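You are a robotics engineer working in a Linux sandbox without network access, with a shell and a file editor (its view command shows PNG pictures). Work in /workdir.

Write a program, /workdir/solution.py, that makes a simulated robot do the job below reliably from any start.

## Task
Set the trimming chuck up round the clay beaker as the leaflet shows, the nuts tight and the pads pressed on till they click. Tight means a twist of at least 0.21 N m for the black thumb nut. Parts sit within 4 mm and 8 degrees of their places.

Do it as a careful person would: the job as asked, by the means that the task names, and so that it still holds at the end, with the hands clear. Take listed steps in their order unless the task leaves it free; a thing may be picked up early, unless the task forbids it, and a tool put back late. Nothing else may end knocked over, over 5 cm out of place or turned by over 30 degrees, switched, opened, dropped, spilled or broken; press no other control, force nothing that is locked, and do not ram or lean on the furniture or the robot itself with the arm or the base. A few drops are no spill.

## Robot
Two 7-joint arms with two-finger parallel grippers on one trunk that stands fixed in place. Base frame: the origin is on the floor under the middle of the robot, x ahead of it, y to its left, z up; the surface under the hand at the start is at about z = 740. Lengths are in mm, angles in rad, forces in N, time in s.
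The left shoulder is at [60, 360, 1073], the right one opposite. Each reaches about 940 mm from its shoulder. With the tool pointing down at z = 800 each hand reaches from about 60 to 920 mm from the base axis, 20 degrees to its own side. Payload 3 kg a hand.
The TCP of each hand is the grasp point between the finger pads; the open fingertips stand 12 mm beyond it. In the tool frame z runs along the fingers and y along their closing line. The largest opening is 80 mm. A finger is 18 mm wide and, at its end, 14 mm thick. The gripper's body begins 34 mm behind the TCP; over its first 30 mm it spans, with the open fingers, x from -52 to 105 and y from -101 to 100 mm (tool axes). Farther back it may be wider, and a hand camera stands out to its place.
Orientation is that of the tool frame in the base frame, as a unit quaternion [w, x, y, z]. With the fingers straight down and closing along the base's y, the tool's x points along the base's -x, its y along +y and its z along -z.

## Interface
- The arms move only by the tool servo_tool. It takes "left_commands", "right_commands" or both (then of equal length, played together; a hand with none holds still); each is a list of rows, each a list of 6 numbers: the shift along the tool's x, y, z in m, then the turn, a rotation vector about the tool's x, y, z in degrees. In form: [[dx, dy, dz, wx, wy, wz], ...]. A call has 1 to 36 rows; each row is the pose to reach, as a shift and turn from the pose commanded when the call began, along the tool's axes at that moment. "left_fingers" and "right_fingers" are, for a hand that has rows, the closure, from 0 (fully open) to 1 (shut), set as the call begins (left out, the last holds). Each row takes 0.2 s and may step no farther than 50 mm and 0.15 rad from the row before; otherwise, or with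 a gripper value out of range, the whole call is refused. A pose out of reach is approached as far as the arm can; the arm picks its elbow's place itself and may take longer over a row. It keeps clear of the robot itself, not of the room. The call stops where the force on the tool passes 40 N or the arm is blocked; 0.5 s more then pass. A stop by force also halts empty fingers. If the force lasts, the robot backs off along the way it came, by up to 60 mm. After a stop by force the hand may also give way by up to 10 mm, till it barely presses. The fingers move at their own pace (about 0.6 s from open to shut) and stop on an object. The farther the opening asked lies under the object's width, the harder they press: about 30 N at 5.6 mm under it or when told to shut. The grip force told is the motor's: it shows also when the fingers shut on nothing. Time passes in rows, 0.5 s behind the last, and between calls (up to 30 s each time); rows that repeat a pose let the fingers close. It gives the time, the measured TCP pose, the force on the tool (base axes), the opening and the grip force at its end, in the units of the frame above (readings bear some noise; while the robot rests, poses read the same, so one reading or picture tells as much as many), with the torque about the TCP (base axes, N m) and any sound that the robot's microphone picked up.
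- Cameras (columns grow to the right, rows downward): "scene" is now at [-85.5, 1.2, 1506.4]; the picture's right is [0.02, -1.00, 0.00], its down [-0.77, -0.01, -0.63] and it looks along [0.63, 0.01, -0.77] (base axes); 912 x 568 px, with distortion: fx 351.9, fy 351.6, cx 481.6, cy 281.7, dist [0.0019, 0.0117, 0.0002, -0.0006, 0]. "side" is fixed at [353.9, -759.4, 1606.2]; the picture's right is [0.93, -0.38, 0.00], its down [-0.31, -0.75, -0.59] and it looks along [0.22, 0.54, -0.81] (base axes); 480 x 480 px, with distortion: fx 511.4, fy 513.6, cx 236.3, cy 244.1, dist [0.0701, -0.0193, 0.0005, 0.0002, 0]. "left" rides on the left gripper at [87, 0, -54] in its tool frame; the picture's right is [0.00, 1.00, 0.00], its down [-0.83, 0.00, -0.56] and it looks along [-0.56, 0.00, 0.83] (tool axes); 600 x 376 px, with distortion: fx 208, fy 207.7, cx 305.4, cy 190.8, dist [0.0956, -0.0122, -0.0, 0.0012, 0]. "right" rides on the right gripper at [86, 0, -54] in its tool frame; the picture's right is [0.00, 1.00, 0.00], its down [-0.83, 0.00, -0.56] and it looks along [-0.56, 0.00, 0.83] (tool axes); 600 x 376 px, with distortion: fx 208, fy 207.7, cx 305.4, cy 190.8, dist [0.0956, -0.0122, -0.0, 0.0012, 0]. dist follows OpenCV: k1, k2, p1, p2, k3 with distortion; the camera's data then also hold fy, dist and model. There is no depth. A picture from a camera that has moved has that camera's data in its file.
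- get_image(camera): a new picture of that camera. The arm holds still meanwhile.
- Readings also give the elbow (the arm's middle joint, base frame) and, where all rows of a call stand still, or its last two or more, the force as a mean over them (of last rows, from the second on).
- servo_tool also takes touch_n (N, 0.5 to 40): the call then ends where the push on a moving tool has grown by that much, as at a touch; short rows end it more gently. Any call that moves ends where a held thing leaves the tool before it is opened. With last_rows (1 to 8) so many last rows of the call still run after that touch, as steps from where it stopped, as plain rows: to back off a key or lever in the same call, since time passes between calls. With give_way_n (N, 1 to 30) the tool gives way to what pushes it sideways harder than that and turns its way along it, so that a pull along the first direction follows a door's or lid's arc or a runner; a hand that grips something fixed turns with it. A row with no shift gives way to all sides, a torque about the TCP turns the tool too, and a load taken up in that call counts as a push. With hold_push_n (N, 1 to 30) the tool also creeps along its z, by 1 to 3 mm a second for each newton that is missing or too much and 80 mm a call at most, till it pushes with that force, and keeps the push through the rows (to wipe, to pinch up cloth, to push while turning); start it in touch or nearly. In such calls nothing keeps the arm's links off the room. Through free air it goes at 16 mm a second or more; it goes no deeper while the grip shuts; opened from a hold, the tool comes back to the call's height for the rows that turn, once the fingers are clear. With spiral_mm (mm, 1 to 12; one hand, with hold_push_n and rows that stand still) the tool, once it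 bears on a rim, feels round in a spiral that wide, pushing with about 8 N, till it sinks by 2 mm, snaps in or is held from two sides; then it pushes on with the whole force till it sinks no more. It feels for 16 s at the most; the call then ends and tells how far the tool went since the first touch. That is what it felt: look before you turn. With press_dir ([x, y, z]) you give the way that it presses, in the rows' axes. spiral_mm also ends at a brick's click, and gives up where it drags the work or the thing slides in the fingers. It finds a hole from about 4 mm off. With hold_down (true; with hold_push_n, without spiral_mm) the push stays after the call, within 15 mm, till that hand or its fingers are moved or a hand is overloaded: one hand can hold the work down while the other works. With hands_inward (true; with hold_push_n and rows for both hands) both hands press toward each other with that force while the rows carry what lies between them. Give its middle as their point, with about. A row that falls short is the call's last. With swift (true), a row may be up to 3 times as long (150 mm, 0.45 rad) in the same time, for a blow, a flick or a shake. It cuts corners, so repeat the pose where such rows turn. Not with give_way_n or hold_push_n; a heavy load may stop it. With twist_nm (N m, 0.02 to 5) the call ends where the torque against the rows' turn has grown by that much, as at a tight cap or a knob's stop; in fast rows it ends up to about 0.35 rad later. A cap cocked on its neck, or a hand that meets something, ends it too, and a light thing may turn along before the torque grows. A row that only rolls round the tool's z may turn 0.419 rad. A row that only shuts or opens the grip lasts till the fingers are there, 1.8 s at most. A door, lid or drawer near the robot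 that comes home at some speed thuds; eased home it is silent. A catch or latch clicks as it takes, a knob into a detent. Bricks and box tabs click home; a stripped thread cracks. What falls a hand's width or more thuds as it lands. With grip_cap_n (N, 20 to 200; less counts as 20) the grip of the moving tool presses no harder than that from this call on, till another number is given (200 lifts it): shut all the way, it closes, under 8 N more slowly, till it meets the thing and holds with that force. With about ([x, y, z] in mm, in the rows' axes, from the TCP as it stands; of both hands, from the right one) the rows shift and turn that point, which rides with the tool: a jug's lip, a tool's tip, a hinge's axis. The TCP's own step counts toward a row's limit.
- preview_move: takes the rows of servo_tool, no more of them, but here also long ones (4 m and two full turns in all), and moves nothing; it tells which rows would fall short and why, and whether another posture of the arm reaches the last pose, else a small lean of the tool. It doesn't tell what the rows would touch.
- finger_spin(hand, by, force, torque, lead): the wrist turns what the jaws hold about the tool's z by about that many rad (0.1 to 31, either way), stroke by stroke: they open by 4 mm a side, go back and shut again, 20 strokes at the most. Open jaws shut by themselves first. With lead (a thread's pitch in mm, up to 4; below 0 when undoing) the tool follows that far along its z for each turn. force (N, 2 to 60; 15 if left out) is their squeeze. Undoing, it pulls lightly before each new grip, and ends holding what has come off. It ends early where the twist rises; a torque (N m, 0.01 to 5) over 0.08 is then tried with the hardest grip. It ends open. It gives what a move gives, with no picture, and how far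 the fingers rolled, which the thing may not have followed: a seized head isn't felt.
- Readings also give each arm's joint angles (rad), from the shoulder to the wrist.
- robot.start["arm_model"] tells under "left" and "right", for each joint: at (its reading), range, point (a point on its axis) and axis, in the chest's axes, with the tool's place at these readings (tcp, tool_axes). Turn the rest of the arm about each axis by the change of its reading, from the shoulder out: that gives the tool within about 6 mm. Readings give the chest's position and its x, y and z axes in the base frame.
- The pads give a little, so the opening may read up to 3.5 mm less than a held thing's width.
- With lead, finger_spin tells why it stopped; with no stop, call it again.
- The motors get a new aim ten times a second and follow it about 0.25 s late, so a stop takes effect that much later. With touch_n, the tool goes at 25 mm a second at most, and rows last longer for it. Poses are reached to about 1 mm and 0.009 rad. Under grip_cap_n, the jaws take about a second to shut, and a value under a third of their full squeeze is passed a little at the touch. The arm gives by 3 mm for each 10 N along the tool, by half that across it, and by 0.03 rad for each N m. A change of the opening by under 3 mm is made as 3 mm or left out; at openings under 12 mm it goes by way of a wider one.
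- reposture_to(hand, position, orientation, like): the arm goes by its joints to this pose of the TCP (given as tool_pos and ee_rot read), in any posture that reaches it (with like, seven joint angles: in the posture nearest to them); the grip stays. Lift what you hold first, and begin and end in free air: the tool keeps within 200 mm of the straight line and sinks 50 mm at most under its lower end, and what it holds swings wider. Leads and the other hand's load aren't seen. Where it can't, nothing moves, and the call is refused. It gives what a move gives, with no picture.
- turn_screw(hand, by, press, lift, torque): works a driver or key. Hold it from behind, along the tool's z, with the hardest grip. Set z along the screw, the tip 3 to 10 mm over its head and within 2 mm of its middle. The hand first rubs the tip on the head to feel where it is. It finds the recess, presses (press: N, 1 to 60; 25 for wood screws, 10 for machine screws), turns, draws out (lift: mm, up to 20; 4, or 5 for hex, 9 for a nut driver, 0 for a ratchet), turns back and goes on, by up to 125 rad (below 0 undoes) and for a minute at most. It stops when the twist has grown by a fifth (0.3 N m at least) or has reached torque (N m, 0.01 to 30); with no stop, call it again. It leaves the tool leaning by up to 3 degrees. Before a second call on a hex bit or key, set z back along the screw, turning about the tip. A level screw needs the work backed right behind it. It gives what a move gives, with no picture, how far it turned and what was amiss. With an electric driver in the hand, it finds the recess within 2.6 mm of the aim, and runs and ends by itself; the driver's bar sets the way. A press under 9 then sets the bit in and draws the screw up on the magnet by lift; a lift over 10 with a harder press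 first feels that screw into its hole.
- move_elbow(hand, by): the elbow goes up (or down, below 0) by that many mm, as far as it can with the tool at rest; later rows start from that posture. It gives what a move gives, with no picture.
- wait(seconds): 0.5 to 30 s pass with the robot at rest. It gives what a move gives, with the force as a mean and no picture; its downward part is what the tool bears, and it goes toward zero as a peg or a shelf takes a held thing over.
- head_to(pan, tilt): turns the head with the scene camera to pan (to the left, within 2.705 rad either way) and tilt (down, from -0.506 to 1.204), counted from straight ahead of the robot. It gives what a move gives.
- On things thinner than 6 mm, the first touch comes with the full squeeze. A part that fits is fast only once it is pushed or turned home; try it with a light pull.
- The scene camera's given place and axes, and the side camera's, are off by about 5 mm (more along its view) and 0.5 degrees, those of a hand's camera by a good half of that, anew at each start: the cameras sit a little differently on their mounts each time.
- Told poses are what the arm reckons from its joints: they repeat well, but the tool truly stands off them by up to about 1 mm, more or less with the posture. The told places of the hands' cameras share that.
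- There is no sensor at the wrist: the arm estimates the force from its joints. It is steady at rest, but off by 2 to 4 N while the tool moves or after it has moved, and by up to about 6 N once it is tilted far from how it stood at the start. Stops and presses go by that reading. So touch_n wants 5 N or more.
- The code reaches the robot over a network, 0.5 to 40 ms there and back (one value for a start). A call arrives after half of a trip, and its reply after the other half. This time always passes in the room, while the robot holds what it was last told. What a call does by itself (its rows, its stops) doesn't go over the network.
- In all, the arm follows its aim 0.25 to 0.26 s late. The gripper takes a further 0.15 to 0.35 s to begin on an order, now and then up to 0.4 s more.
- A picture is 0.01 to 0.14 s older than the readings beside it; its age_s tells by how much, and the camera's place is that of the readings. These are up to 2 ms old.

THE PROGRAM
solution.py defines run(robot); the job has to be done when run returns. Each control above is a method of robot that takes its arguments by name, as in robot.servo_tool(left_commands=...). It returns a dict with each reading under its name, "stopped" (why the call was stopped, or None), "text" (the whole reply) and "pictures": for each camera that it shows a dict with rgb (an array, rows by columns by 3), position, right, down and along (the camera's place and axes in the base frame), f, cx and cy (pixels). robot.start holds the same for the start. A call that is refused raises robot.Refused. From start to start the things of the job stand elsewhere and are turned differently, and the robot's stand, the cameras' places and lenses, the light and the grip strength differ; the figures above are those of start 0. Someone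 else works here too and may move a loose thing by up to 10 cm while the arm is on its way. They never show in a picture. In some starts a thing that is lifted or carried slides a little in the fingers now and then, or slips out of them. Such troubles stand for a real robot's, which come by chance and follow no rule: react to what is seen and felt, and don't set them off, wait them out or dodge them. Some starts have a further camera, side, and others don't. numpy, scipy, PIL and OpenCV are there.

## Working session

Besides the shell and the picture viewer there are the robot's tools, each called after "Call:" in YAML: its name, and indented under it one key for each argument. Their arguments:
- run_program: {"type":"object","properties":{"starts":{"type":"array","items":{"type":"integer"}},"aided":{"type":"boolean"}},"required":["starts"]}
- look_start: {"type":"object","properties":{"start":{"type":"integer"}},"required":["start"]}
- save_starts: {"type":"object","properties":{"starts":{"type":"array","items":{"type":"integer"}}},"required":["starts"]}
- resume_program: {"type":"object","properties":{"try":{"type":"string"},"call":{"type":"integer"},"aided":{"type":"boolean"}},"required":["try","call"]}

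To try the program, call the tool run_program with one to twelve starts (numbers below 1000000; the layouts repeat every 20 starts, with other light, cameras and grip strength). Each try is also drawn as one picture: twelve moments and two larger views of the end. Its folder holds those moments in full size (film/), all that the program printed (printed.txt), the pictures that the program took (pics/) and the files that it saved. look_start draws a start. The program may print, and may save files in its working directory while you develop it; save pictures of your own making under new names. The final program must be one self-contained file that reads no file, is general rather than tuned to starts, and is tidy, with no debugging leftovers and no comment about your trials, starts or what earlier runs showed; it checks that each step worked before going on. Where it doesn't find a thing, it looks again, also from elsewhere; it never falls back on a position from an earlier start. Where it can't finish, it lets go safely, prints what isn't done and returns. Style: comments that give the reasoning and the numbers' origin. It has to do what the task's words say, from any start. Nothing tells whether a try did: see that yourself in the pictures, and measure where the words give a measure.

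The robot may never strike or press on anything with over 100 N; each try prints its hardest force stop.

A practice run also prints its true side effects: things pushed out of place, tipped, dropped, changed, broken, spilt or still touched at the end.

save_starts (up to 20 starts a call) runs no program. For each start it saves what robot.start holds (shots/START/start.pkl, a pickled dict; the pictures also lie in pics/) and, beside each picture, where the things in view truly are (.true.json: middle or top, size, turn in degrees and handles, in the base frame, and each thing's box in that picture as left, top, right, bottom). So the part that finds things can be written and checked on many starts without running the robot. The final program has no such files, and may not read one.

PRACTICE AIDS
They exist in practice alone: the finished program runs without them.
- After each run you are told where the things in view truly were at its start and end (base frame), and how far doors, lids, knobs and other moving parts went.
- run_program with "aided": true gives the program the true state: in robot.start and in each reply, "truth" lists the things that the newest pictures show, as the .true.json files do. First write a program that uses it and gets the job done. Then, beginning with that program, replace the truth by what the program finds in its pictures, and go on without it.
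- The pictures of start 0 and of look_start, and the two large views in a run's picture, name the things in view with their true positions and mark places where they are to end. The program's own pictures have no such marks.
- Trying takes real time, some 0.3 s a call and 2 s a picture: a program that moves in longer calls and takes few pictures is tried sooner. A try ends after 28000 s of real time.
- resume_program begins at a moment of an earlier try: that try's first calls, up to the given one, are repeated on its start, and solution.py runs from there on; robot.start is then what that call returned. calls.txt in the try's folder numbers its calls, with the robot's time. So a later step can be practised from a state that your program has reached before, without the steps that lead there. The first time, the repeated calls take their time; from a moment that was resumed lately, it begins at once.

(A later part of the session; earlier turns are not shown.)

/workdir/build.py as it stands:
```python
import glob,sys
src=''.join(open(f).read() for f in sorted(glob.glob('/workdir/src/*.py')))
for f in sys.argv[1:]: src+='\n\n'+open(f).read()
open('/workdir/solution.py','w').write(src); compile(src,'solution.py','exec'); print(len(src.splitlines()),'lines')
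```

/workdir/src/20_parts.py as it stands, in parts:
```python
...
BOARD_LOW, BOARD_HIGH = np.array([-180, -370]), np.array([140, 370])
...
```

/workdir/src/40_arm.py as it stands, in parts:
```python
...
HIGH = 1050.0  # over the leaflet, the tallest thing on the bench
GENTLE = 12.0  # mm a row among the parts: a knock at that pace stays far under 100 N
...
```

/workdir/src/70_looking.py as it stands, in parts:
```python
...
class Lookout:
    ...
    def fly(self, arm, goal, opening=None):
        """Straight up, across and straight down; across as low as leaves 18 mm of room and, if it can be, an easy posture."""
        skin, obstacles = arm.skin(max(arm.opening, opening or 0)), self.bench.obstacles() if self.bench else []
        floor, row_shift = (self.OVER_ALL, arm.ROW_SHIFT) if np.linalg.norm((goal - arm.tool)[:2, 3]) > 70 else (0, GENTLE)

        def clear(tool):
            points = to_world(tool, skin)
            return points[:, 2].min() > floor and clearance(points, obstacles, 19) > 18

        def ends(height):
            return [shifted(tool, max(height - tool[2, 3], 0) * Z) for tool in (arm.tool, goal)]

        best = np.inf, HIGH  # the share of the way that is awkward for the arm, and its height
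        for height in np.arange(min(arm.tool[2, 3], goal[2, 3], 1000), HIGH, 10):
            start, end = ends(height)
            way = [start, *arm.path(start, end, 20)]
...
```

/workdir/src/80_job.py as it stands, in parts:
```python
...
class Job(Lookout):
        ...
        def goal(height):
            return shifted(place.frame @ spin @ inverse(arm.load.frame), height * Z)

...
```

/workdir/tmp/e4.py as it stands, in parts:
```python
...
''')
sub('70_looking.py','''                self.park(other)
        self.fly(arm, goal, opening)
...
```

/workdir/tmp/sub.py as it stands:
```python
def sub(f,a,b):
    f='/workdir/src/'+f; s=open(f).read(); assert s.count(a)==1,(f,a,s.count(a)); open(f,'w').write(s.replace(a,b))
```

```bash
cd /workdir && cat > tmp/e20.py <<'E'
from sub import sub
sub('70_looking.py',"""> 70 else (0, GENTLE)

""","""> 70 else (0, GENTLE)
        if self.bench and goal[2, 3] < HIGH and abs((goal - self.bench.board)[1, 3]) > BOARD_HIGH[1] + 130:
            row_shift = GENTLE  # little is known of what stands by the table's ends

""")
E
./py tmp/e20.py && ./py t_plan.py 7 12 2>&1 | tail -50; cat src/30_vision.py
```

```text
7 70s  mat:r3, con:l3(b5,l5), jaw:r5(b15,l15),l1,[jaw l1(b10,l10) to [-145.  200.  -29.] t0]r4(b5,l5), was:r2(b10,l10),r1,r1, nut:r2(b10,l10),<r-15,150>r1,<l0,160>r2(b5,l5),<r0,160> pos:r0,r0,r1, pad:r1,r1,r10(b45,l44), bea:l12(b30,l59), spi:r1,
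12 57s  mat:r4(b5,l5), con:l1(b0,l20), jaw:l3(b10,l19),l2(b5,l5),l3(b5,l5), was:r1(b5,l5),r2(b5,l5),r2(b5,l5), nut:r2(b10,l10),<r0,160>l2,<l0,160>r3(b15,l15),<r0,160> pos:r0,r0,r0, pad:l2,r2,l2, bea:l2(b10,l10), spi:r2(b5,l5),


# ----------------------------------------------------------------------------
# Fitting shapes to pictures
# ----------------------------------------------------------------------------

# Edges are sought in brightness and two colour differences. The latter count more,
# because shadows and wood grain hardly show in them.
EDGE_CHANNELS = np.array([[0.3, 0.5, 0.2], [0.9, -0.9, 0.0], [-0.4, -0.4, 0.8]], np.float32)


def told_camera(picture):
    axes = np.column_stack([picture['right'], picture['down'], picture['along']])
    return pose(picture['position'], Rotation.from_matrix(axes).as_matrix())


def sample(image, uv):
    """The image at sub-pixel places, for any array of places."""
    flat = uv.reshape(-1, 2).astype(np.float32)
    padded = np.resize(flat, (-(-len(flat) // 1024), 1024, 2))
    values = cv2.remap(image, padded, None, cv2.INTER_LINEAR, borderMode=cv2.BORDER_REPLICATE)
    return values.reshape((-1,) + image.shape[2:])[:len(flat)].reshape(uv.shape[:-1] + image.shape[2:])


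def hidden(eye, points, bodies, margin=-0.3):
    """Which points, seen from the eye, lie behind one of the bodies, or come within the margin of doing so."""
    result = np.zeros(len(points), bool)
    length = np.linalg.norm(eye - points, axis=1)
    way = (eye - points) / length[:, None]
    for body in bodies:
        along = np.sum((body.middle - points) * way, 1)
        miss = np.linalg.norm(points + along[:, None] * way - body.middle, axis=1)
        reach = body.shape.radius + max(margin, 0)
        ask = np.flatnonzero((miss < reach) & (along > -reach) & ~result)
        if len(ask):
            first = np.maximum(along[ask] - reach, 1.0 + 2 * max(margin, 0))
            last = np.maximum(np.minimum(along[ask] + reach, length[ask]), first)
            t = np.linspace(first, last, min(int(reach) + 8, 90), axis=1)
            path = points[ask, None] + t[..., None] * way[ask, None]
            result[ask] = body.distance(path, within=max(margin, 0) + 0.1).min(1) < margin
    return result


class View:
    """A picture with its camera; for a hand's camera also the tool's pose and the fingers, which hide things."""

    def __init__(self, picture, tool=None, mount=None, opening=0.0, white=np.ones(3)):
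        self.frame = told_camera(picture) if tool is None else tool @ mount
        self.tool, self.opening, self.white, self.tints = tool, opening, white, {}
        self.screens = [] if tool is None else [Body(fingers(round(opening)), tool)]
        self.focal = np.array([picture['f'], picture.get('fy', picture['f'])])
        self.centre = np.array([picture['cx'], picture['cy']])
        self.lens = np.array(picture.get('dist', np.zeros(5)), float)
        self.rgb = np.asarray(picture['rgb'])
        self.size = np.array(self.rgb.shape[1::-1])
        self.channels = cv2.GaussianBlur(self.rgb.astype(np.float32) @ EDGE_CHANNELS.T, (0, 0), 0.6)

    @property
    def eye(self):
        return self.frame[:3, 3]

    def project(self, points):
        p = to_local(self.frame, points)
        x, y = (p[..., i] / np.maximum(p[..., 2], 1e-3) for i in (0, 1))
        k1, k2, p1, p2, k3 = self.lens
        r2 = np.minimum(x * x + y * y, 4.0)  # the lens's polynomial folds back far outside the picture
        gain = 1 + r2 * (k1 + r2 * (k2 + r2 * k3))
        x, y = np.clip(x, -4, 4), np.clip(y, -4, 4)
        bent = [x * gain + 2 * p1 * x * y + p2 * (r2 + 2 * x * x), y * gain + 2 * p2 * x * y + p1 * (r2 + 2 * y * y)]
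        return np.stack(bent, -1) * self.focal + self.centre

    def on_level(self, height):
        """For each pixel, the point of this level that lies behind it."""
        flat = (np.mgrid[:self.size[0], :self.size[1]].T - self.centre) / self.focal
        flat = cv2.undistortPoints(flat.reshape(-1, 1, 2), np.eye(3), self.lens).reshape(flat.shape)
        rays = flat @ self.frame[:3, :2].T + self.frame[:3, 2]
        return self.eye + rays * (height - self.eye[2]) / np.minimum(rays[..., 2:], -1e-3)

    def likeness(self, colour):
        """A picture of how well each pixel fits the colour."""
        key = colour, tuple(self.white)
        if key not in self.tints:
            logs = np.log(cv2.GaussianBlur(self.rgb.astype(np.float32), (0, 0), 0.8) / self.white + 6)
            red, yellow = logs[..., 0] - logs[..., 1], logs[..., 1] - logs[..., 2]
            wood = (np.abs(red - 0.17) < 0.08) & (np.abs(yellow - 0.22) < 0.13)
            light = logs[..., 1] - np.median(logs[..., 1][wood] if wood.mean() > 0.02 else logs[..., 1])
            self.tints[key] = COLOURS[colour](red, yellow, light).astype(np.float32)
        return self.tints[key]

    def cover(self, bodies, grown=0):
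        """A picture that is 1 where these bodies would be seen."""
        mask = np.zeros(self.size[::-1], np.uint8)
        for body in bodies:
            for points in body.shape.hulls:
                points = to_world(body.frame, points)
                points = points[to_local(self.frame, points)[:, 2] > 5]
                if len(points) > 2:
                    cv2.fillConvexPoly(mask, cv2.convexHull(np.round(8 * self.project(points)).astype(np.int32)), 1, shift=3)
        return cv2.dilate(mask, np.ones((2 * grown + 1,) * 2)) if grown else mask

    def contains(self, uv, margin=3):
        return ((uv > margin) & (uv < self.size - 1 - margin)).all(-1)

    def facing_edges(self, body, coarse):
        """Indices of the edge samples that the body shows to this camera."""
        edges = body.shape.edges(coarse)
        toward = to_local(body.frame, self.eye) - edges[:, :3]
        first, second = (np.sum(toward * edges[:, i:i + 3], 1) > 0 for i in (6, 9))
        index = np.flatnonzero(np.where(edges[:, 12] == CREASE, first | second, first ^ second))
        return index[~hidden(self.eye, to_world(body.frame, edges[index, :3]), [body])]

    def visible_edges(self, body, others=(), coarse=False):
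        """Those of them that are in the picture and that nothing hides."""
        index = self.facing_edges(body, coarse)
        points = to_world(body.frame, body.shape.edges(coarse)[index, :3])
        keep = self.contains(self.project(points))
        keep[keep] = ~hidden(self.eye, points[keep], [*others, *self.screens], margin=0.7)
        return index[keep]

    def edge_clarity(self, body, shifts, mask):
        """How clear a step lies under each of the body's edge samples, for each shift of it; NaN where none can be seen."""
        edges = body.shape.edges(True)[self.facing_edges(body, True)]
        points, ahead = to_world(body.frame, edges[:, :3]), to_world(body.frame, edges[:, :3] + edges[:, 3:6])
        normal = unit(self.project(ahead) - self.project(points))[:, ::-1] * (1, -1)
        uv = self.project(points + shifts[:, None])
        first, second = (sample(self.channels, uv + side * normal) for side in (1.2, -1.2))
        step = np.linalg.norm(first - second, axis=-1) / ((first[..., 0] + second[..., 0]) / 2 + 25)
        return np.where(self.contains(uv) & (sample(mask, uv) == 0), step ** 2 / (step ** 2 + 0.1 ** 2), np.nan)

    def gleam(self, middles, axes, mask):
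        """The same for the bright streak between two dark ones, at some places along each of these lying posts."""
        across = self.project(middles + unit(np.cross(axes, middles - self.eye))) - self.project(middles)
        uv = self.project(middles[:, None] + np.linspace(-30, 30, 7)[:, None] * axes[:, None])
        light = sample(self.rgb.min(-1), uv + np.linspace(-5.4, 5.4, 9)[:, None, None, None] * across[:, None]) + np.float32(25)
        flanks = np.maximum(np.minimum.accumulate(light), np.minimum.accumulate(light[::-1])[::-1])
        ridge = (light / flanks - 1)[2:-2].max(0)
        return np.where(self.contains(uv) & (sample(mask, uv) == 0), ridge ** 2 / (ridge ** 2 + 0.2 ** 2), np.nan)

    def edge_marks(self, frame, edges, reach):
        """Looks across each edge sample for the picture's edge, about `reach` pixels either way.

        Gives the sample's place, the pixels that it crosses per mm of motion (a vector),
        the pixels to go, and how clear that edge is, from 0 to 1.
        """
        points = to_world(frame, edges[:, :3])
        uv = self.project(points)
        slopes = np.stack([self.project(points + 0.1 * axis) - uv for axis in (X, Y, Z)], -1) / 0.1
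        tangent = unit(np.einsum('nij,nj->ni', slopes, edges[:, 3:6] @ frame[:3, :3].T))
        normal = tangent[:, ::-1] * (1, -1)
        count = int(np.ceil(4 * reach)) + 3
        offsets = np.arange(-count, count + 1) * 0.5
        line = uv[:, None] + offsets[:, None] * normal[:, None]
        profile = sum(sample(self.channels, line + side * tangent[:, None]) for side in (-1, 0, 1)) / 3
        # A step counts relative to the brightness round it, so shaded edges weigh as lit ones do.
        step = np.linalg.norm(profile[:, 2:] - profile[:, :-2], axis=2) / (profile[..., 0].mean(1)[:, None] + 25)
        peak = (step[:, 1:-1] >= step[:, 2:]) & (step[:, 1:-1] > step[:, :-2])
        merit = peak * np.sqrt(step[:, 1:-1]) * np.exp(-0.5 * (offsets[2:-2] / reach) ** 2)
        best, rows = merit.argmax(1), np.arange(len(points))
        before, top, after = (step[rows, best + i] for i in range(3))
        offset = offsets[best + 2] + 0.25 * np.clip((after - before) / np.maximum(2 * top - before - after, 1e-6), -1, 1)
        clarity = peak[rows, best] * top ** 2 / (top ** 2 + 0.05 ** 2)
        return points, np.einsum('ni,nij->nj', normal, slopes), offset, clarity


def motion_rows(points, gain, origin):
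    """Pixels crossed per mm of shift along, and per degree of turn about, the base axes at the origin."""
    return np.column_stack([gain, np.radians(np.cross(points - origin, gain))])


def moved(frame, motion, origin):
    rotation = turn(motion[3:])
    return pose(origin + motion[:3] + rotation @ (frame[:3, 3] - origin), rotation @ frame[:3, :3])


def robust_solve(rows, offsets, clarity, reach, stiffness, strain):
    """Least squares in which stray edges fade out and springs hold the motion near -strain."""
    motion = np.zeros(rows.shape[1])
    for scale in (1.0, 0.7, 0.5, 0.4):
        # Neighbouring samples err together, so each counts as a measure of only 1.2 pixels' worth.
        weights = clarity / (1 + ((offsets - rows @ motion) / (scale * reach)) ** 2) ** 2 / 1.2 ** 2
        weighted = rows.T * weights
        motion = np.linalg.solve(weighted @ rows + stiffness, weighted @ offsets - stiffness @ strain)
    return motion, weighted @ rows + stiffness


def springs(shift, rotation, axes=np.eye(3)):
    """Stiffness of a belief that is good to so many mm along, and degrees about, these axes."""
    result = np.zeros((6, 6))
    for block, spread in ((slice(0, 3), shift), (slice(3, 6), rotation)):
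        result[block, block] = axes / np.broadcast_to(spread, 3) ** 2 @ axes.T
    return result


def strain_of(frame, rest, middle):
    """How far a body has shifted and turned from its pose of rest, at its middle."""
    return np.r_[to_world(frame, middle) - to_world(rest, middle), turn_vector(frame[:3, :3] @ rest[:3, :3].T)]


def fit(body, views, stiffness, others=(), reaches=(3, 2, 1.3, 1), coarse=False, rest=None):
    """The body, moved till its edges lie on those of the pictures. Springs tie it to where it was."""
    rest = body.frame if rest is None else rest
    body, edges = Body(body.shape, body.frame, body.kind), body.shape.edges(coarse)
    for reach in reaches:
        marks = [view.edge_marks(body.frame, edges[index], reach)
                 for view in views if len(index := view.visible_edges(body, others, coarse))]
        if not marks:
            break
        points, gain, offsets, clarity = (np.concatenate(column) for column in zip(*marks))
        motion, _ = robust_solve(motion_rows(points, gain, body.middle), offsets, clarity, reach, stiffness,
                                 strain_of(body.frame, rest, body.shape.middle))
        body.frame = moved(body.frame, motion, body.middle)
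    return body


def agreement(body, views, others=(), coarse=False, slack=0.7):
    """The share of the body's visible edges that the pictures bear out, to about `slack` pixels."""
    edges = body.shape.edges(coarse)
    marks = [view.edge_marks(body.frame, edges[index], 2 * slack)[2:]
             for view in views if len(index := view.visible_edges(body, others, coarse))]
    if not marks:
        return 0.0
    offsets, clarity = (np.concatenate(column) for column in zip(*marks))
    return np.sum(clarity * np.exp(-0.5 * (offsets / slack) ** 2)) / (len(offsets) + 5)


def calibrate(views, mount, plate):
    """The true mount of a hand camera and the plate's pose, from views of the plate and the fingers.

    The fingers tie the camera to the tool; the plate, seen from several sides, fixes its turn.
    """
    told, first = mount, pose((*plate.frame[:2, 3], PLATE_TOP), turn(Z, heading(plate.frame[:3, 0])))
    stiffness = linalg.block_diag(springs(3, 0.25), springs((8, 8, 0.07), (0.03, 0.03, 3)))
    plate, edges = Body(PLATE, first), PLATE.edges()

    def camera_rows(view, points, gain):
        rows = -motion_rows(points, gain, view.eye)
        return (rows.reshape(-1, 3) @ view.tool[:3, :3]).reshape(-1, 6)

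    def finger_match(shift):
        total = 0
        for view in views:
            view.frame = view.tool @ mount
            _, _, offsets, clarity = view.edge_marks(view.tool @ pose(-shift), finger_edges(view.opening), 1.5)
            total += np.sum(clarity * np.exp(-0.5 * (offsets / 1.2) ** 2))
        return total

    for stage, reach in enumerate((9, 7, 5, 4, 3, 2, 2, 1.5, 1.2, 1, 1)):
        if stage == 5:
            # The fingers' lines lie close together, so first try shifts across the line of sight.
            trials = [mount[:3, :3] @ (a, b, 0) for a in np.arange(-4, 4.1) for b in np.arange(-6, 6.1)]
            mount = shifted(mount, max(trials, key=finger_match))
        rows, offsets, clarity = [], [], []
        for view in views:
            view.frame = view.tool @ mount
            points, gain, offset, clear = view.edge_marks(plate.frame, edges[view.visible_edges(plate)], reach)
            rows.append(np.hstack([camera_rows(view, points, gain), motion_rows(points, gain, plate.frame[:3, 3])]))
            offsets.append(offset)
            clarity.append(clear)
            if stage >= 5:
                points, gain, offset, clear = view.edge_marks(view.tool, finger_edges(view.opening), reach)
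                rows.append(np.hstack([camera_rows(view, points, gain), np.zeros((len(points), 6))]))
                offsets.append(offset)
                clarity.append(3 * clear)
        strain = np.r_[strain_of(mount, told, np.zeros(3)), strain_of(plate.frame, first, np.zeros(3))]
        motion, _ = robust_solve(np.vstack(rows), np.concatenate(offsets), np.concatenate(clarity), reach, stiffness, strain)
        mount = moved(mount, motion[:6], mount[:3, 3])
        plate.frame = moved(plate.frame, motion[6:], plate.frame[:3, 3])
    for view in views:
        view.frame = view.tool @ mount
    return mount, plate
```

```bash
cd /workdir && cp -r src keep/src16 && ./py build.py
```

```text
2176 lines
```

Call:
run_program:
  starts: [81,82,83,84,85,86,89,90,91,92,180,187]

```text
start 81: the program ran to its end; ended at 2076 s after 1211 calls; force stops 0; side effects: none; picture: runs/033_start81/film.png
truly, at the start (base frame, mm): chuck plate middle [715.0, 25.0, 789.0], turned -90.0 degrees; chuck jaw middle [808.0, 222.0, 761.0], turned 66.0 degrees; nylon washer middle [730.0, -145.0, 766.0], turned -90.0 degrees; steel chuck post middle [805.0, -165.0, 787.0], turned -90.0 degrees; chuck jaw middle [676.0, 271.0, 761.0], turned 44.0 degrees; nylon washer middle [730.0, -195.0, 766.0], turned -90.0 degrees; steel chuck post middle [805.0, -220.0, 787.0], turned -90.0 degrees; chuck jaw middle [730.0, 403.0, 759.0], turned 32.0 degrees; nylon washer middle [730.0, -245.0, 766.0], turned -90.0 degrees; steel chuck post middle [805.0, -275.0, 787.0], turned -90.0 degrees; cork mat middle [585.0, 205.0, 758.0], turned -90.0 degrees; wooden centring cone middle [543.0, 307.0, 771.0], turned -45.0 degrees; upturned clay beaker middle [633.0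, 386.0, 796.0], turned -32.0 degrees; brass trimming spinner middle [567.0, 91.0, 762.0], turned 8.0 degrees; black thumb nut middle [655.0, -145.0, 760.0], turned 90.0 degrees; rubber pad middle [569.0, -91.0, 765.0], turned -167.0 degrees
truly, at the end (base frame, mm): chuck plate middle [715.0, 25.0, 789.0], turned -90.0 degrees; chuck jaw middle [679.0, 85.0, 791.0], turned 121.0 degrees; nylon washer middle [668.0, -57.0, 802.0], turned -14.0 degrees; steel chuck post middle [757.0, 25.0, 817.0], turned -90.0 degrees; chuck jaw middle [786.0, 25.0, 791.0], turned 1.0 degrees; nylon washer middle [809.0, 25.0, 802.0], turned -22.0 degrees; steel chuck post middle [695.0, -12.0, 817.0], turned -91.0 degrees; chuck jaw middle [681.0, -37.0, 791.0], turned -120.0 degrees; nylon washer middle [667.0, 105.0, 802.0], turned -90.0 degrees; steel chuck post middle [694.0, 61.0, 817.0], turned -73.0 degrees; cork mat middle [715.0, 25.0, 788.0], turned -90.0 degrees; wooden centring cone middle [715.0, 25.0, 813.0], turned -45.0 degrees; upturned clay beaker middle [715.0, 25.0, 838.0], turned -48.0 degrees; brass trimming spinner middle [715.0, 24.0, 886.0], turned 9.0 degrees; black thumb nut middle [809.0, 25.0, 812.0], turned 102.0 degrees; rubber pad middle [757.0, 25.0, 849.0], turned -167.0 degrees
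The chuck is set up.

start 82: the program ran to its end; ended at 2056 s after 1349 calls; force stops 0; side effects: none; picture: runs/033_start82/film.png
truly, at the start (base frame, mm): chuck plate middle [615.0, 25.0, 789.0], turned -90.0 degrees; chuck jaw middle [751.0, 312.0, 761.0], turned 84.0 degrees; nylon washer middle [630.0, -145.0, 766.0], turned -90.0 degrees; steel chuck post middle [705.0, -165.0, 787.0], turned -90.0 degrees; chuck jaw middle [568.0, 261.0, 761.0], turned 148.0 degrees; nylon washer middle [630.0, -195.0, 766.0], turned -90.0 degrees; steel chuck post middle [705.0, -220.0, 787.0], turned -90.0 degrees; chuck jaw middle [666.0, 350.0, 761.0], turned -20.0 degrees; nylon washer middle [630.0, -245.0, 766.0], turned -90.0 degrees; steel chuck post middle [705.0, -275.0, 787.0], turned -90.0 degrees; cork mat middle [485.0, 205.0, 758.0], turned -90.0 degrees; wooden centring cone middle [537.0, 351.0, 771.0], turned 75.0 degrees; upturned clay beaker middle [454.0, 367.0, 796.0], turned 21.0 degrees; brass trimming spinner middle [455.0, 71.0, 762.0], turned -105.0 degrees; black thumb nut middle [574.0, -147.0, 760.0], turned 169.0 degrees; rubber pad middle [480.0, -145.0, 765.0], turned 90.0 degrees
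truly, at the end (base frame, mm): chuck plate middle [616.0, 26.0, 789.0], turned -91.0 degrees; chuck jaw middle [581.0, 89.0, 791.0], turned 119.0 degrees; nylon washer middle [568.0, -56.0, 802.0], turned -32.0 degrees; steel chuck post middle [658.0, 25.0, 817.0], turned -89.0 degrees; chuck jaw middle [580.0, -36.0, 791.0], turned -121.0 degrees; nylon washer middle [569.0, 108.0, 802.0], turned -90.0 degrees; steel chuck post middle [595.0, 63.0, 817.0], turned -74.0 degrees; chuck jaw middle [686.0, 25.0, 791.0], turned 0.0 degrees; nylon washer middle [710.0, 25.0, 802.0], turned -90.0 degrees; steel chuck post middle [595.0, -12.0, 817.0], turned -14.0 degrees; cork mat middle [616.0, 26.0, 788.0], turned -76.0 degrees; wooden centring cone middle [616.0, 25.0, 813.0], turned 72.0 degrees; upturned clay beaker middle [617.0, 26.0, 838.0], turned 29.0 degrees; brass trimming spinner middle [618.0, 25.0, 886.0], turned -104.0 degrees; black thumb nut middle [568.0, -55.0, 812.0], turned 145.0 degrees; rubber pad middle [595.0, -12.0, 849.0], turned 88.0 degrees
The chuck is set up.

start 83: the program ran to its end; ended at 1911 s after 1107 calls; force stops 0; side effects: none; picture: runs/033_start83/film.png
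truly, at the start (base frame, mm): chuck plate middle [665.0, 25.0, 789.0], turned -90.0 degrees; chuck jaw middle [791.0, 237.0, 761.0], turned 84.0 degrees; nylon washer middle [680.0, -145.0, 766.0], turned -90.0 degrees; steel chuck post middle [755.0, -165.0, 787.0], turned -90.0 degrees; chuck jaw middle [737.0, 274.0, 761.0], turned 97.0 degrees; nylon washer middle [680.0, -195.0, 766.0], turned -90.0 degrees; steel chuck post middle [755.0, -220.0, 787.0], turned -90.0 degrees; chuck jaw middle [665.0, 428.0, 749.0], turned -2.0 degrees; nylon washer middle [680.0, -245.0, 766.0], turned -90.0 degrees; steel chuck post middle [755.0, -275.0, 787.0], turned -90.0 degrees; cork mat middle [474.0, 215.0, 755.0], turned 0.0 degrees; wooden centring cone middle [516.0, 302.0, 771.0], turned 123.0 degrees; upturned clay beaker middle [504.0, 380.0, 796.0], turned 177.0 degrees; brass trimming spinner middle [520.0, 110.0, 762.0], turned -90.0 degrees; black thumb nut middle [515.0, 53.0, 760.0], turned 3.0 degrees; rubber pad middle [506.0, -103.0, 765.0], turned 14.0 degrees
truly, at the end (base frame, mm): chuck plate middle [666.0, 26.0, 789.0], turned -90.0 degrees; chuck jaw middle [630.0, -36.0, 791.0], turned -120.0 degrees; nylon washer middle [619.0, 107.0, 802.0], turned -90.0 degrees; steel chuck post middle [645.0, 62.0, 817.0], turned -89.0 degrees; chuck jaw middle [738.0, 26.0, 791.0], turned -1.0 degrees; nylon washer middle [760.0, 25.0, 802.0], turned -62.0 degrees; steel chuck post middle [645.0, -11.0, 817.0], turned -90.0 degrees; chuck jaw middle [630.0, 88.0, 791.0], turned 120.0 degrees; nylon washer middle [618.0, -56.0, 802.0], turned -52.0 degrees; steel chuck post middle [709.0, 27.0, 817.0], turned -90.0 degrees; cork mat middle [667.0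, 26.0, 788.0], turned -56.0 degrees; upturned clay beaker middle [664.0, 26.0, 838.0], turned 117.0 degrees; brass trimming spinner middle [665.0, 27.0, 886.0], turned -90.0 degrees; black thumb nut middle [760.0, 25.0, 812.0], turned -28.0 degrees; rubber pad middle [645.0, 62.0, 849.0], turned 13.0 degrees; black thumb nut middle [618.0, -56.0, 812.0], turned 15.0 degrees
The chuck is set up.

start 84: the program ran to its end; ended at 1823 s after 1075 calls; force stops 0; side effects: none; picture: runs/033_start84/film.png
truly, at the start (base frame, mm): chuck plate middle [615.0, -25.0, 789.0], turned -90.0 degrees; chuck jaw middle [566.0, 167.0, 761.0], turned 116.0 degrees; nylon washer middle [630.0, -195.0, 766.0], turned -90.0 degrees; steel chuck post middle [705.0, -215.0, 787.0], turned -90.0 degrees; chuck jaw middle [468.0, 325.0, 761.0], turned -99.0 degrees; nylon washer middle [630.0, -245.0, 766.0], turned -90.0 degrees; steel chuck post middle [705.0, -270.0, 787.0], turned -90.0 degrees; chuck jaw middle [608.0, 281.0, 761.0], turned -94.0 degrees; nylon washer middle [630.0, -295.0, 766.0], turned -90.0 degrees; steel chuck post middle [705.0, -325.0, 787.0], turned -90.0 degrees; cork mat middle [485.0, 155.0, 758.0], turned -90.0 degrees; wooden centring cone middle [681.0, 252.0, 771.0], turned -28.0 degrees; upturned clay beaker middle [542.0, 384.0, 784.0], turned -173.0 degrees; brass trimming spinner middle [458.0, 52.0, 762.0], turned 163.0 degrees; black thumb nut middle [555.0, -195.0, 760.0], turned 90.0 degrees; rubber pad middle [480.0, -195.0, 765.0], turned 90.0 degrees
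truly, at the end (base frame, mm): chuck plate middle [614.0, -25.0, 789.0], turned -90.0 degrees; chuck jaw middle [579.0, -88.0, 791.0], turned -120.0 degrees; nylon washer middle [708.0, -25.0, 802.0], turned -90.0 degrees; steel chuck post middle [593.0, -63.0, 817.0], turned -92.0 degrees; chuck jaw middle [579.0, 37.0, 791.0], turned 120.0 degrees; nylon washer middle [567.0, 56.0, 802.0], turned -91.0 degrees; steel chuck post middle [657.0, -25.0, 817.0], turned -121.0 degrees; chuck jaw middle [686.0, -25.0, 791.0], turned 0.0 degrees; nylon washer middle [567.0, -106.0, 802.0], turned -60.0 degrees; steel chuck post middle [593.0, 13.0, 817.0], turned -92.0 degrees; cork mat middle [614.0, -25.0, 788.0], turned -73.0 degrees; upturned clay beaker middle [615.0, -24.0, 838.0], turned -173.0 degrees; brass trimming spinner middle [615.0, -24.0, 886.0], turned 162.0 degrees; black thumb nut middle [568.0, 56.0, 812.0], turned 66.0 degrees; rubber pad middle [593.0, -63.0, 849.0], turned 90.0 degrees; black thumb nut middle [567.0, -106.0, 812.0], turned 69.0 degrees
Trying again: the jaw is not plainly in its place.
The chuck is set up.

start 85: the program ran to its end; ended at 1887 s after 1099 calls; force stops 0; side effects: none; picture: runs/033_start85/film.png
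truly, at the start (base frame, mm): chuck plate middle [515.0, -25.0, 789.0], turned -90.0 degrees; chuck jaw middle [586.0, 152.0, 761.0], turned 10.0 degrees; nylon washer middle [530.0, -195.0, 766.0], turned -90.0 degrees; steel chuck post middle [605.0, -215.0, 787.0], turned -90.0 degrees; chuck jaw middle [624.0, 231.0, 761.0], turned 103.0 degrees; nylon washer middle [530.0, -245.0, 766.0], turned -90.0 degrees; steel chuck post middle [605.0, -270.0, 787.0], turned -90.0 degrees; chuck jaw middle [538.0, 395.0, 749.0], turned 3.0 degrees; nylon washer middle [530.0, -295.0, 766.0], turned -90.0 degrees; steel chuck post middle [605.0, -325.0, 787.0], turned -90.0 degrees; cork mat middle [385.0, 155.0, 758.0], turned -90.0 degrees; wooden centring cone middle [616.0, 328.0, 771.0], turned -168.0 degrees; upturned clay beaker middle [416.0, 396.0, 784.0], turned 43.0 degrees; brass trimming spinner middle [370.0, 60.0, 762.0], turned -90.0 degrees; black thumb nut middle [422.0, -174.0, 760.0], turned 90.0 degrees; rubber pad middle [469.0, -175.0, 765.0], turned -138.0 degrees
truly, at the end (base frame, mm): chuck plate middle [516.0, -25.0, 789.0], turned -91.0 degrees; chuck jaw middle [588.0, -27.0, 791.0], turned -1.0 degrees; nylon washer middle [471.0, 58.0, 802.0], turned -92.0 degrees; steel chuck post middle [495.0, 13.0, 817.0], turned -95.0 degrees; chuck jaw middle [480.0, -85.0, 791.0], turned -121.0 degrees; nylon washer middle [467.0, -106.0, 802.0], turned -47.0 degrees; steel chuck post middle [559.0, -26.0, 817.0], turned -92.0 degrees; chuck jaw middle [481.0, 39.0, 791.0], turned 119.0 degrees; nylon washer middle [610.0, -26.0, 802.0], turned -97.0 degrees; steel chuck post middle [495.0, -61.0, 817.0], turned -122.0 degrees; cork mat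 middle [517.0, -25.0, 788.0], turned -103.0 degrees; wooden centring cone middle [516.0, -25.0, 813.0], turned -169.0 degrees; upturned clay beaker middle [517.0, -25.0, 838.0], turned 38.0 degrees; brass trimming spinner middle [517.0, -25.0, 886.0], turned -91.0 degrees; black thumb nut middle [467.0, -105.0, 812.0], turned 65.0 degrees; rubber pad middle [495.0, -61.0, 849.0], turned -138.0 degrees
The chuck is set up.

start 86: the program ran to its end; ended at 2018 s after 1239 calls; force stops 0; side effects: none; picture: runs/033_start86/film.png
truly, at the start (base frame, mm): chuck plate middle [715.0, -25.0, 789.0], turned -90.0 degrees; chuck jaw middle [802.0, 147.0, 761.0], turned -159.0 degrees; nylon washer middle [730.0, -195.0, 766.0], turned -90.0 degrees; steel chuck post middle [805.0, -215.0, 787.0], turned -90.0 degrees; chuck jaw middle [711.0, 260.0, 761.0], turned -170.0 degrees; nylon washer middle [730.0, -245.0, 766.0], turned -90.0 degrees; steel chuck post middle [805.0, -270.0, 787.0], turned -90.0 degrees; chuck jaw middle [781.0, 313.0, 761.0], turned 171.0 degrees; nylon washer middle [730.0, -295.0, 766.0], turned -90.0 degrees; steel chuck post middle [805.0, -325.0, 787.0], turned -90.0 degrees; cork mat middle [610.0, 186.0, 758.0], turned 101.0 degrees; wooden centring cone middle [563.0, 336.0, 771.0], turned -97.0 degrees; upturned clay beaker middle [658.0, 382.0, 784.0], turned -107.0 degrees; brass trimming spinner middle [570.0, 60.0, 762.0], turned -90.0 degrees; black thumb nut middle [557.0, -125.0, 760.0], turned 56.0 degrees; rubber pad middle [564.0, -29.0, 765.0], turned 180.0 degrees
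truly, at the end (base frame, mm): chuck plate middle [714.0, -25.0, 789.0], turned -91.0 degrees; chuck jaw middle [678.0, -87.0, 791.0], turned -120.0 degrees; nylon washer middle [668.0, 56.0, 802.0], turned -91.0 degrees; steel chuck post middle [757.0, -25.0, 817.0], turned -91.0 degrees; chuck jaw middle [786.0, -26.0, 791.0], turned -1.0 degrees; nylon washer middle [808.0, -26.0, 802.0], turned -60.0 degrees; steel chuck post middle [693.0, -62.0, 817.0], turned -15.0 degrees; chuck jaw middle [679.0, 37.0, 791.0], turned 120.0 degrees; nylon washer middle [667.0, -107.0, 802.0], turned -31.0 degrees; steel chuck post middle [694.0, 12.0, 817.0], turned -75.0 degrees; cork mat middle [715.0, -26.0, 788.0], turned 129.0 degrees; wooden centring cone middle [714.0, -26.0, 813.0], turned -39.0 degrees; upturned clay beaker middle [714.0, -25.0, 838.0], turned -102.0 degrees; brass trimming spinner middle [715.0, -24.0, 886.0], turned -91.0 degrees; black thumb nut middle [668.0, 56.0, 812.0], turned 21.0 degrees; rubber pad middle [693.0, -62.0, 849.0], turned -179.0 degrees
The chuck is set up.

start 89: the program ran to its end; ended at 2001 s after 1238 calls; force stops 0; side effects: none; picture: runs/033_start89/film.png
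truly, at the start (base frame, mm): chuck plate middle [515.0, 25.0, 789.0], turned -90.0 degrees; chuck jaw middle [484.0, 226.0, 761.0], turned -9.0 degrees; nylon washer middle [530.0, -145.0, 766.0], turned -90.0 degrees; steel chuck post middle [605.0, -165.0, 787.0], turned -90.0 degrees; chuck jaw middle [603.0, 273.0, 761.0], turned 27.0 degrees; nylon washer middle [530.0, -195.0, 766.0], turned -90.0 degrees; steel chuck post middle [605.0, -220.0, 787.0], turned -90.0 degrees; chuck jaw middle [464.0, 392.0, 761.0], turned -165.0 degrees; nylon washer middle [530.0, -245.0, 766.0], turned -90.0 degrees; steel chuck post middle [605.0, -275.0, 787.0], turned -90.0 degrees; cork mat middle [328.0, 183.0, 756.0], turned -141.0 degrees; wooden centring cone middle [544.0, 417.0, 759.0], turned -172.0 degrees; upturned clay beaker middle [340.0, 300.0, 796.0], turned 59.0 degrees; brass trimming spinner middle [365.0, -24.0, 762.0], turned 171.0 degrees; black thumb nut middle [455.0, -145.0, 760.0], turned 90.0 degrees; rubber pad middle [380.0, -145.0, 765.0], turned 90.0 degrees
truly, at the end (base frame, mm): chuck plate middle [515.0, 25.0, 789.0], turned -91.0 degrees; chuck jaw middle [481.0, 87.0, 791.0], turned 119.0 degrees; nylon washer middle [469.0, 107.0, 802.0], turned -121.0 degrees; steel chuck post middle [495.0, 62.0, 817.0], turned -79.0 degrees; chuck jaw middle [587.0, 24.0, 791.0], turned -1.0 degrees; nylon washer middle [467.0, -56.0, 802.0], turned -91.0 degrees; steel chuck post middle [494.0, -12.0, 817.0], turned -91.0 degrees; chuck jaw middle [479.0, -37.0, 791.0], turned -121.0 degrees; nylon washer middle [609.0, 24.0, 802.0], turned -91.0 degrees; steel chuck post middle [558.0, 24.0, 817.0], turned -90.0 degrees; cork mat middle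 [516.0, 25.0, 788.0], turned -175.0 degrees; wooden centring cone middle [516.0, 24.0, 813.0], turned -176.0 degrees; upturned clay beaker middle [516.0, 25.0, 838.0], turned -43.0 degrees; brass trimming spinner middle [516.0, 26.0, 886.0], turned 171.0 degrees; black thumb nut middle [609.0, 24.0, 812.0], turned 59.0 degrees; rubber pad middle [494.0, -12.0, 849.0], turned 90.0 degrees
The chuck is set up.

start 90: the program ran to its end; ended at 1987 s after 1234 calls; force stops 0; side effects: none; picture: runs/033_start90/film.png
truly, at the start (base frame, mm): chuck plate middle [665.0, 25.0, 789.0], turned -90.0 degrees; chuck jaw middle [639.0, 233.0, 761.0], turned -3.0 degrees; nylon washer middle [680.0, -145.0, 766.0], turned -90.0 degrees; steel chuck post middle [755.0, -165.0, 787.0], turned -90.0 degrees; chuck jaw middle [692.0, 310.0, 761.0], turned 120.0 degrees; nylon washer middle [680.0, -195.0, 766.0], turned -90.0 degrees; steel chuck post middle [755.0, -220.0, 787.0], turned -90.0 degrees; chuck jaw middle [660.0, 447.0, 749.0], turned 154.0 degrees; nylon washer middle [680.0, -245.0, 766.0], turned -90.0 degrees; steel chuck post middle [755.0, -275.0, 787.0], turned -90.0 degrees; cork mat middle [482.0, 219.0, 757.0], turned -172.0 degrees; wooden centring cone middle [580.0, 326.0, 771.0], turned 81.0 degrees; upturned clay beaker middle [558.0, 460.0, 769.0], turned -178.0 degrees; brass trimming spinner middle [520.0, 110.0, 762.0], turned -90.0 degrees; black thumb nut middle [630.0, -147.0, 760.0], turned -63.0 degrees; rubber pad middle [547.0, -146.0, 765.0], turned 175.0 degrees
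truly, at the end (base frame, mm): chuck plate middle [666.0, 25.0, 789.0], turned -91.0 degrees; chuck jaw middle [738.0, 23.0, 791.0], turned -2.0 degrees; nylon washer middle [621.0, 108.0, 802.0], turned 28.0 degrees; steel chuck post middle [709.0, 24.0, 817.0], turned -93.0 degrees; chuck jaw middle [632.0, 88.0, 791.0], turned 118.0 degrees; nylon washer middle [760.0, 23.0, 802.0], turned -62.0 degrees; steel chuck post middle [646.0, 62.0, 817.0], turned -94.0 degrees; chuck jaw middle [629.0, -36.0, 791.0], turned -121.0 degrees; nylon washer middle [617.0, -56.0, 802.0], turned -68.0 degrees; steel chuck post middle [645.0, -11.0, 817.0], turned -123.0 degrees; cork mat middle [667.0, 25.0, 788.0], turned 157.0 degrees; wooden centring cone middle [667.0, 25.0, 813.0], turned 80.0 degrees; upturned clay beaker middle [667.0, 27.0, 838.0], turned -7.0 degrees; brass trimming spinner middle [667.0, 26.0, 886.0], turned -92.0 degrees; black thumb nut middle [760.0, 23.0, 812.0], turned -86.0 degrees; rubber pad middle [645.0, -11.0, 849.0], turned 174.0 degrees
The chuck is set up.

start 91: the program ran to its end; ended at 1896 s after 1113 calls; force stops 0; side effects: none; picture: runs/033_start91/film.png
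truly, at the start (base frame, mm): chuck plate middle [615.0, 75.0, 789.0], turned -90.0 degrees; chuck jaw middle [663.0, 255.0, 761.0], turned 180.0 degrees; nylon washer middle [630.0, -95.0, 766.0], turned -90.0 degrees; steel chuck post middle [705.0, -115.0, 787.0], turned -90.0 degrees; chuck jaw middle [636.0, 476.0, 749.0], turned -165.0 degrees; nylon washer middle [630.0, -145.0, 766.0], turned -90.0 degrees; steel chuck post middle [705.0, -170.0, 787.0], turned -90.0 degrees; chuck jaw middle [688.0, 356.0, 761.0], turned -150.0 degrees; nylon washer middle [630.0, -195.0, 766.0], turned -90.0 degrees; steel chuck post middle [705.0, -225.0, 787.0], turned -90.0 degrees; cork mat middle [476.0, 244.0, 758.0], turned -163.0 degrees; wooden centring cone middle [562.0, 341.0, 771.0], turned -103.0 degrees; upturned clay beaker middle [489.0, 478.0, 784.0], turned 175.0 degrees; brass trimming spinner middle [470.0, 160.0, 762.0], turned -90.0 degrees; black thumb nut middle [529.0, -93.0, 760.0], turned 11.0 degrees; rubber pad middle [725.0, -77.0, 765.0], turned 148.0 degrees
truly, at the end (base frame, mm): chuck plate middle [615.0, 74.0, 789.0], turned -91.0 degrees; chuck jaw middle [580.0, 137.0, 791.0], turned 119.0 degrees; nylon washer middle [709.0, 73.0, 802.0], turned -91.0 degrees; steel chuck post middle [594.0, 112.0, 817.0], turned -91.0 degrees; chuck jaw middle [579.0, 13.0, 791.0], turned -121.0 degrees; nylon washer middle [567.0, -7.0, 802.0], turned -91.0 degrees; steel chuck post middle [594.0, 38.0, 817.0], turned -63.0 degrees; chuck jaw middle [687.0, 73.0, 791.0], turned -1.0 degrees; nylon washer middle [569.0, 156.0, 802.0], turned -2.0 degrees; steel chuck post middle [658.0, 73.0, 817.0], turned -91.0 degrees; cork mat middle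 [615.0, 74.0, 788.0], turned -148.0 degrees; wooden centring cone middle [614.0, 75.0, 813.0], turned -116.0 degrees; upturned clay beaker middle [615.0, 74.0, 838.0], turned 163.0 degrees; brass trimming spinner middle [615.0, 74.0, 886.0], turned -92.0 degrees; black thumb nut middle [709.0, 73.0, 812.0], turned -6.0 degrees; rubber pad middle [594.0, 112.0, 849.0], turned 144.0 degrees
The chuck is set up.

start 92: the program ran to its end; ended at 1927 s after 1133 calls; force stops 0; side effects: none; picture: runs/033_start92/film.png
truly, at the start (base frame, mm): chuck plate middle [515.0, -25.0, 789.0], turned -90.0 degrees; chuck jaw middle [524.0, 138.0, 761.0], turned 179.0 degrees; nylon washer middle [530.0, -195.0, 766.0], turned -90.0 degrees; steel chuck post middle [605.0, -215.0, 787.0], turned -90.0 degrees; chuck jaw middle [436.0, 383.0, 755.0], turned -106.0 degrees; nylon washer middle [530.0, -245.0, 766.0], turned -90.0 degrees; steel chuck post middle [605.0, -270.0, 787.0], turned -90.0 degrees; chuck jaw middle [580.0, 266.0, 761.0], turned 157.0 degrees; nylon washer middle [530.0, -295.0, 766.0], turned -90.0 degrees; steel chuck post middle [605.0, -325.0, 787.0], turned -90.0 degrees; cork mat middle [350.0, 99.0, 758.0], turned -84.0 degrees; wooden centring cone middle [533.0, 365.0, 765.0], turned -77.0 degrees; upturned clay beaker middle [466.0, 256.0, 796.0], turned -137.0 degrees; brass trimming spinner middle [356.0, 22.0, 762.0], turned -23.0 degrees; black thumb nut middle [473.0, -197.0, 760.0], turned -176.0 degrees; rubber pad middle [366.0, -151.0, 765.0], turned 64.0 degrees
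truly, at the end (base frame, mm): chuck plate middle [514.0, -26.0, 789.0], turned -90.0 degrees; chuck jaw middle [480.0, 36.0, 791.0], turned 120.0 degrees; nylon washer middle [468.0, 56.0, 802.0], turned -91.0 degrees; steel chuck post middle [494.0, 11.0, 817.0], turned -73.0 degrees; chuck jaw middle [586.0, -27.0, 791.0], turned 0.0 degrees; nylon washer middle [466.0, -107.0, 802.0], turned -30.0 degrees; steel chuck post middle [492.0, -62.0, 817.0], turned -14.0 degrees; chuck jaw middle [478.0, -87.0, 791.0], turned -120.0 degrees; nylon washer middle [608.0, -26.0, 802.0], turned -90.0 degrees; steel chuck post middle [557.0, -26.0, 817.0], turned -75.0 degrees; cork mat middle [515.0, -26.0, 788.0], turned -82.0 degrees; upturned clay beaker middle [514.0, -26.0, 838.0], turned 177.0 degrees; brass trimming spinner middle [514.0, -26.0, 886.0], turned -23.0 degrees; black thumb nut middle [467.0, -107.0, 812.0], turned 161.0 degrees; rubber pad middle [492.0, -62.0, 849.0], turned 60.0 degrees; black thumb nut middle [608.0, -26.0, 812.0], turned 1.0 degrees
The chuck is set up.

start 180: the program ran to its end; ended at 1904 s after 1113 calls; force stops 0; side effects: none; picture: runs/033_start180/film.png
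truly, at the start (base frame, mm): chuck plate middle [565.0, -75.0, 789.0], turned -90.0 degrees; chuck jaw middle [548.0, 126.0, 761.0], turned 54.0 degrees; nylon washer middle [580.0, -245.0, 766.0], turned -90.0 degrees; steel chuck post middle [655.0, -265.0, 787.0], turned -90.0 degrees; chuck jaw middle [571.0, 343.0, 749.0], turned -178.0 degrees; nylon washer middle [580.0, -295.0, 766.0], turned -90.0 degrees; steel chuck post middle [655.0, -320.0, 787.0], turned -90.0 degrees; chuck jaw middle [671.0, 225.0, 761.0], turned -135.0 degrees; nylon washer middle [580.0, -345.0, 766.0], turned -90.0 degrees; steel chuck post middle [655.0, -375.0, 787.0], turned -90.0 degrees; cork mat middle [435.0, 105.0, 758.0], turned -90.0 degrees; wooden centring cone middle [401.0, 200.0, 771.0], turned 47.0 degrees; upturned clay beaker middle [429.0, 346.0, 768.0], turned -174.0 degrees; brass trimming spinner middle [406.0, 37.0, 762.0], turned 111.0 degrees; black thumb nut middle [534.0, -256.0, 760.0], turned 126.0 degrees; rubber pad middle [417.0, -108.0, 765.0], turned 118.0 degrees
truly, at the end (base frame, mm): chuck plate middle [566.0, -74.0, 789.0], turned -91.0 degrees; chuck jaw middle [637.0, -76.0, 791.0], turned -1.0 degrees; nylon washer middle [660.0, -76.0, 802.0], turned -90.0 degrees; steel chuck post middle [546.0, -37.0, 817.0], turned -106.0 degrees; chuck jaw middle [532.0, -11.0, 791.0], turned 119.0 degrees; nylon washer middle [517.0, -155.0, 802.0], turned -59.0 degrees; steel chuck post middle [545.0, -110.0, 817.0], turned -88.0 degrees; chuck jaw middle [529.0, -135.0, 791.0], turned -122.0 degrees; nylon washer middle [521.0, 8.0, 802.0], turned 10.0 degrees; steel chuck post middle [608.0, -76.0, 817.0], turned -89.0 degrees; cork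 mat middle [566.0, -75.0, 788.0], turned -80.0 degrees; wooden centring cone middle [566.0, -74.0, 813.0], turned 47.0 degrees; upturned clay beaker middle [565.0, -73.0, 838.0], turned 5.0 degrees; brass trimming spinner middle [565.0, -73.0, 886.0], turned 109.0 degrees; black thumb nut middle [660.0, -76.0, 812.0], turned 101.0 degrees; rubber pad middle [545.0, -110.0, 849.0], turned 112.0 degrees
Trying again: the cork mat is not where it was.
The chuck is set up.

start 187: the program ran to its end; ended at 2062 s after 1185 calls; force stops 0; side effects: none; picture: runs/033_start187/film.png
truly, at the start (base frame, mm): chuck plate middle [715.0, -75.0, 789.0], turned -90.0 degrees; chuck jaw middle [837.0, 130.0, 761.0], turned 120.0 degrees; nylon washer middle [730.0, -245.0, 766.0], turned -90.0 degrees; steel chuck post middle [805.0, -265.0, 787.0], turned -90.0 degrees; chuck jaw middle [687.0, 340.0, 749.0], turned -174.0 degrees; nylon washer middle [730.0, -295.0, 766.0], turned -90.0 degrees; steel chuck post middle [805.0, -320.0, 787.0], turned -90.0 degrees; chuck jaw middle [554.0, 280.0, 761.0], turned -9.0 degrees; nylon washer middle [730.0, -345.0, 766.0], turned -90.0 degrees; steel chuck post middle [805.0, -375.0, 787.0], turned -90.0 degrees; cork mat middle [585.0, 105.0, 758.0], turned -90.0 degrees; wooden centring cone middle [658.0, 151.0, 771.0], turned 111.0 degrees; upturned clay beaker middle [809.0, 363.0, 769.0], turned 3.0 degrees; brass trimming spinner middle [570.0, 10.0, 762.0], turned -90.0 degrees; black thumb nut middle [619.0, -236.0, 760.0], turned 90.0 degrees; rubber pad middle [640.0, -284.0, 765.0], turned -114.0 degrees
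truly, at the end (base frame, mm): chuck plate middle [716.0, -75.0, 789.0], turned -90.0 degrees; chuck jaw middle [680.0, -138.0, 791.0], turned -120.0 degrees; nylon washer middle [669.0, 7.0, 802.0], turned -121.0 degrees; steel chuck post middle [758.0, -74.0, 817.0], turned -74.0 degrees; chuck jaw middle [680.0, -14.0, 791.0], turned 119.0 degrees; nylon washer middle [810.0, -75.0, 802.0], turned -61.0 degrees; steel chuck post middle [695.0, -39.0, 817.0], turned -89.0 degrees; chuck jaw middle [787.0, -74.0, 791.0], turned 0.0 degrees; nylon washer middle [669.0, -157.0, 802.0], turned -13.0 degrees; steel chuck post middle [695.0, -112.0, 817.0], turned -45.0 degrees; cork mat middle [716.0, -76.0, 788.0], turned -76.0 degrees; wooden centring cone middle [716.0, -75.0, 813.0], turned 111.0 degrees; upturned clay beaker middle [716.0, -74.0, 838.0], turned -169.0 degrees; brass trimming spinner middle [716.0, -75.0, 886.0], turned -90.0 degrees; black thumb nut middle [669.0, 7.0, 812.0], turned 69.0 degrees; rubber pad middle [758.0, -74.0, 849.0], turned -114.0 degrees
Trying again: the beaker slipped out of the fingers.
The chuck is set up.
```

```bash
cd /workdir; ls runs/033_start187 runs/033_start187/film; ls runs/033_start187/pics | tail -4; du -sh runs | tail -1; df -h . | tail -1
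```

```text
runs/033_start187:
calls.txt
film
film.png
pics
printed.txt
solution.py

runs/033_start187/film:
00_0s.png
01_55s.png
02_122s.png
03_202s.png
04_313s.png
05_484s.png
06_748s.png
07_929s.png
08_1145s.png
09_1412s.png
10_1738s.png
11_2062s.png
994_right.json
994_right.png
997_right.json
997_right.png
13G	runs
/dev/vda        252G   15G   67G  18% /
```

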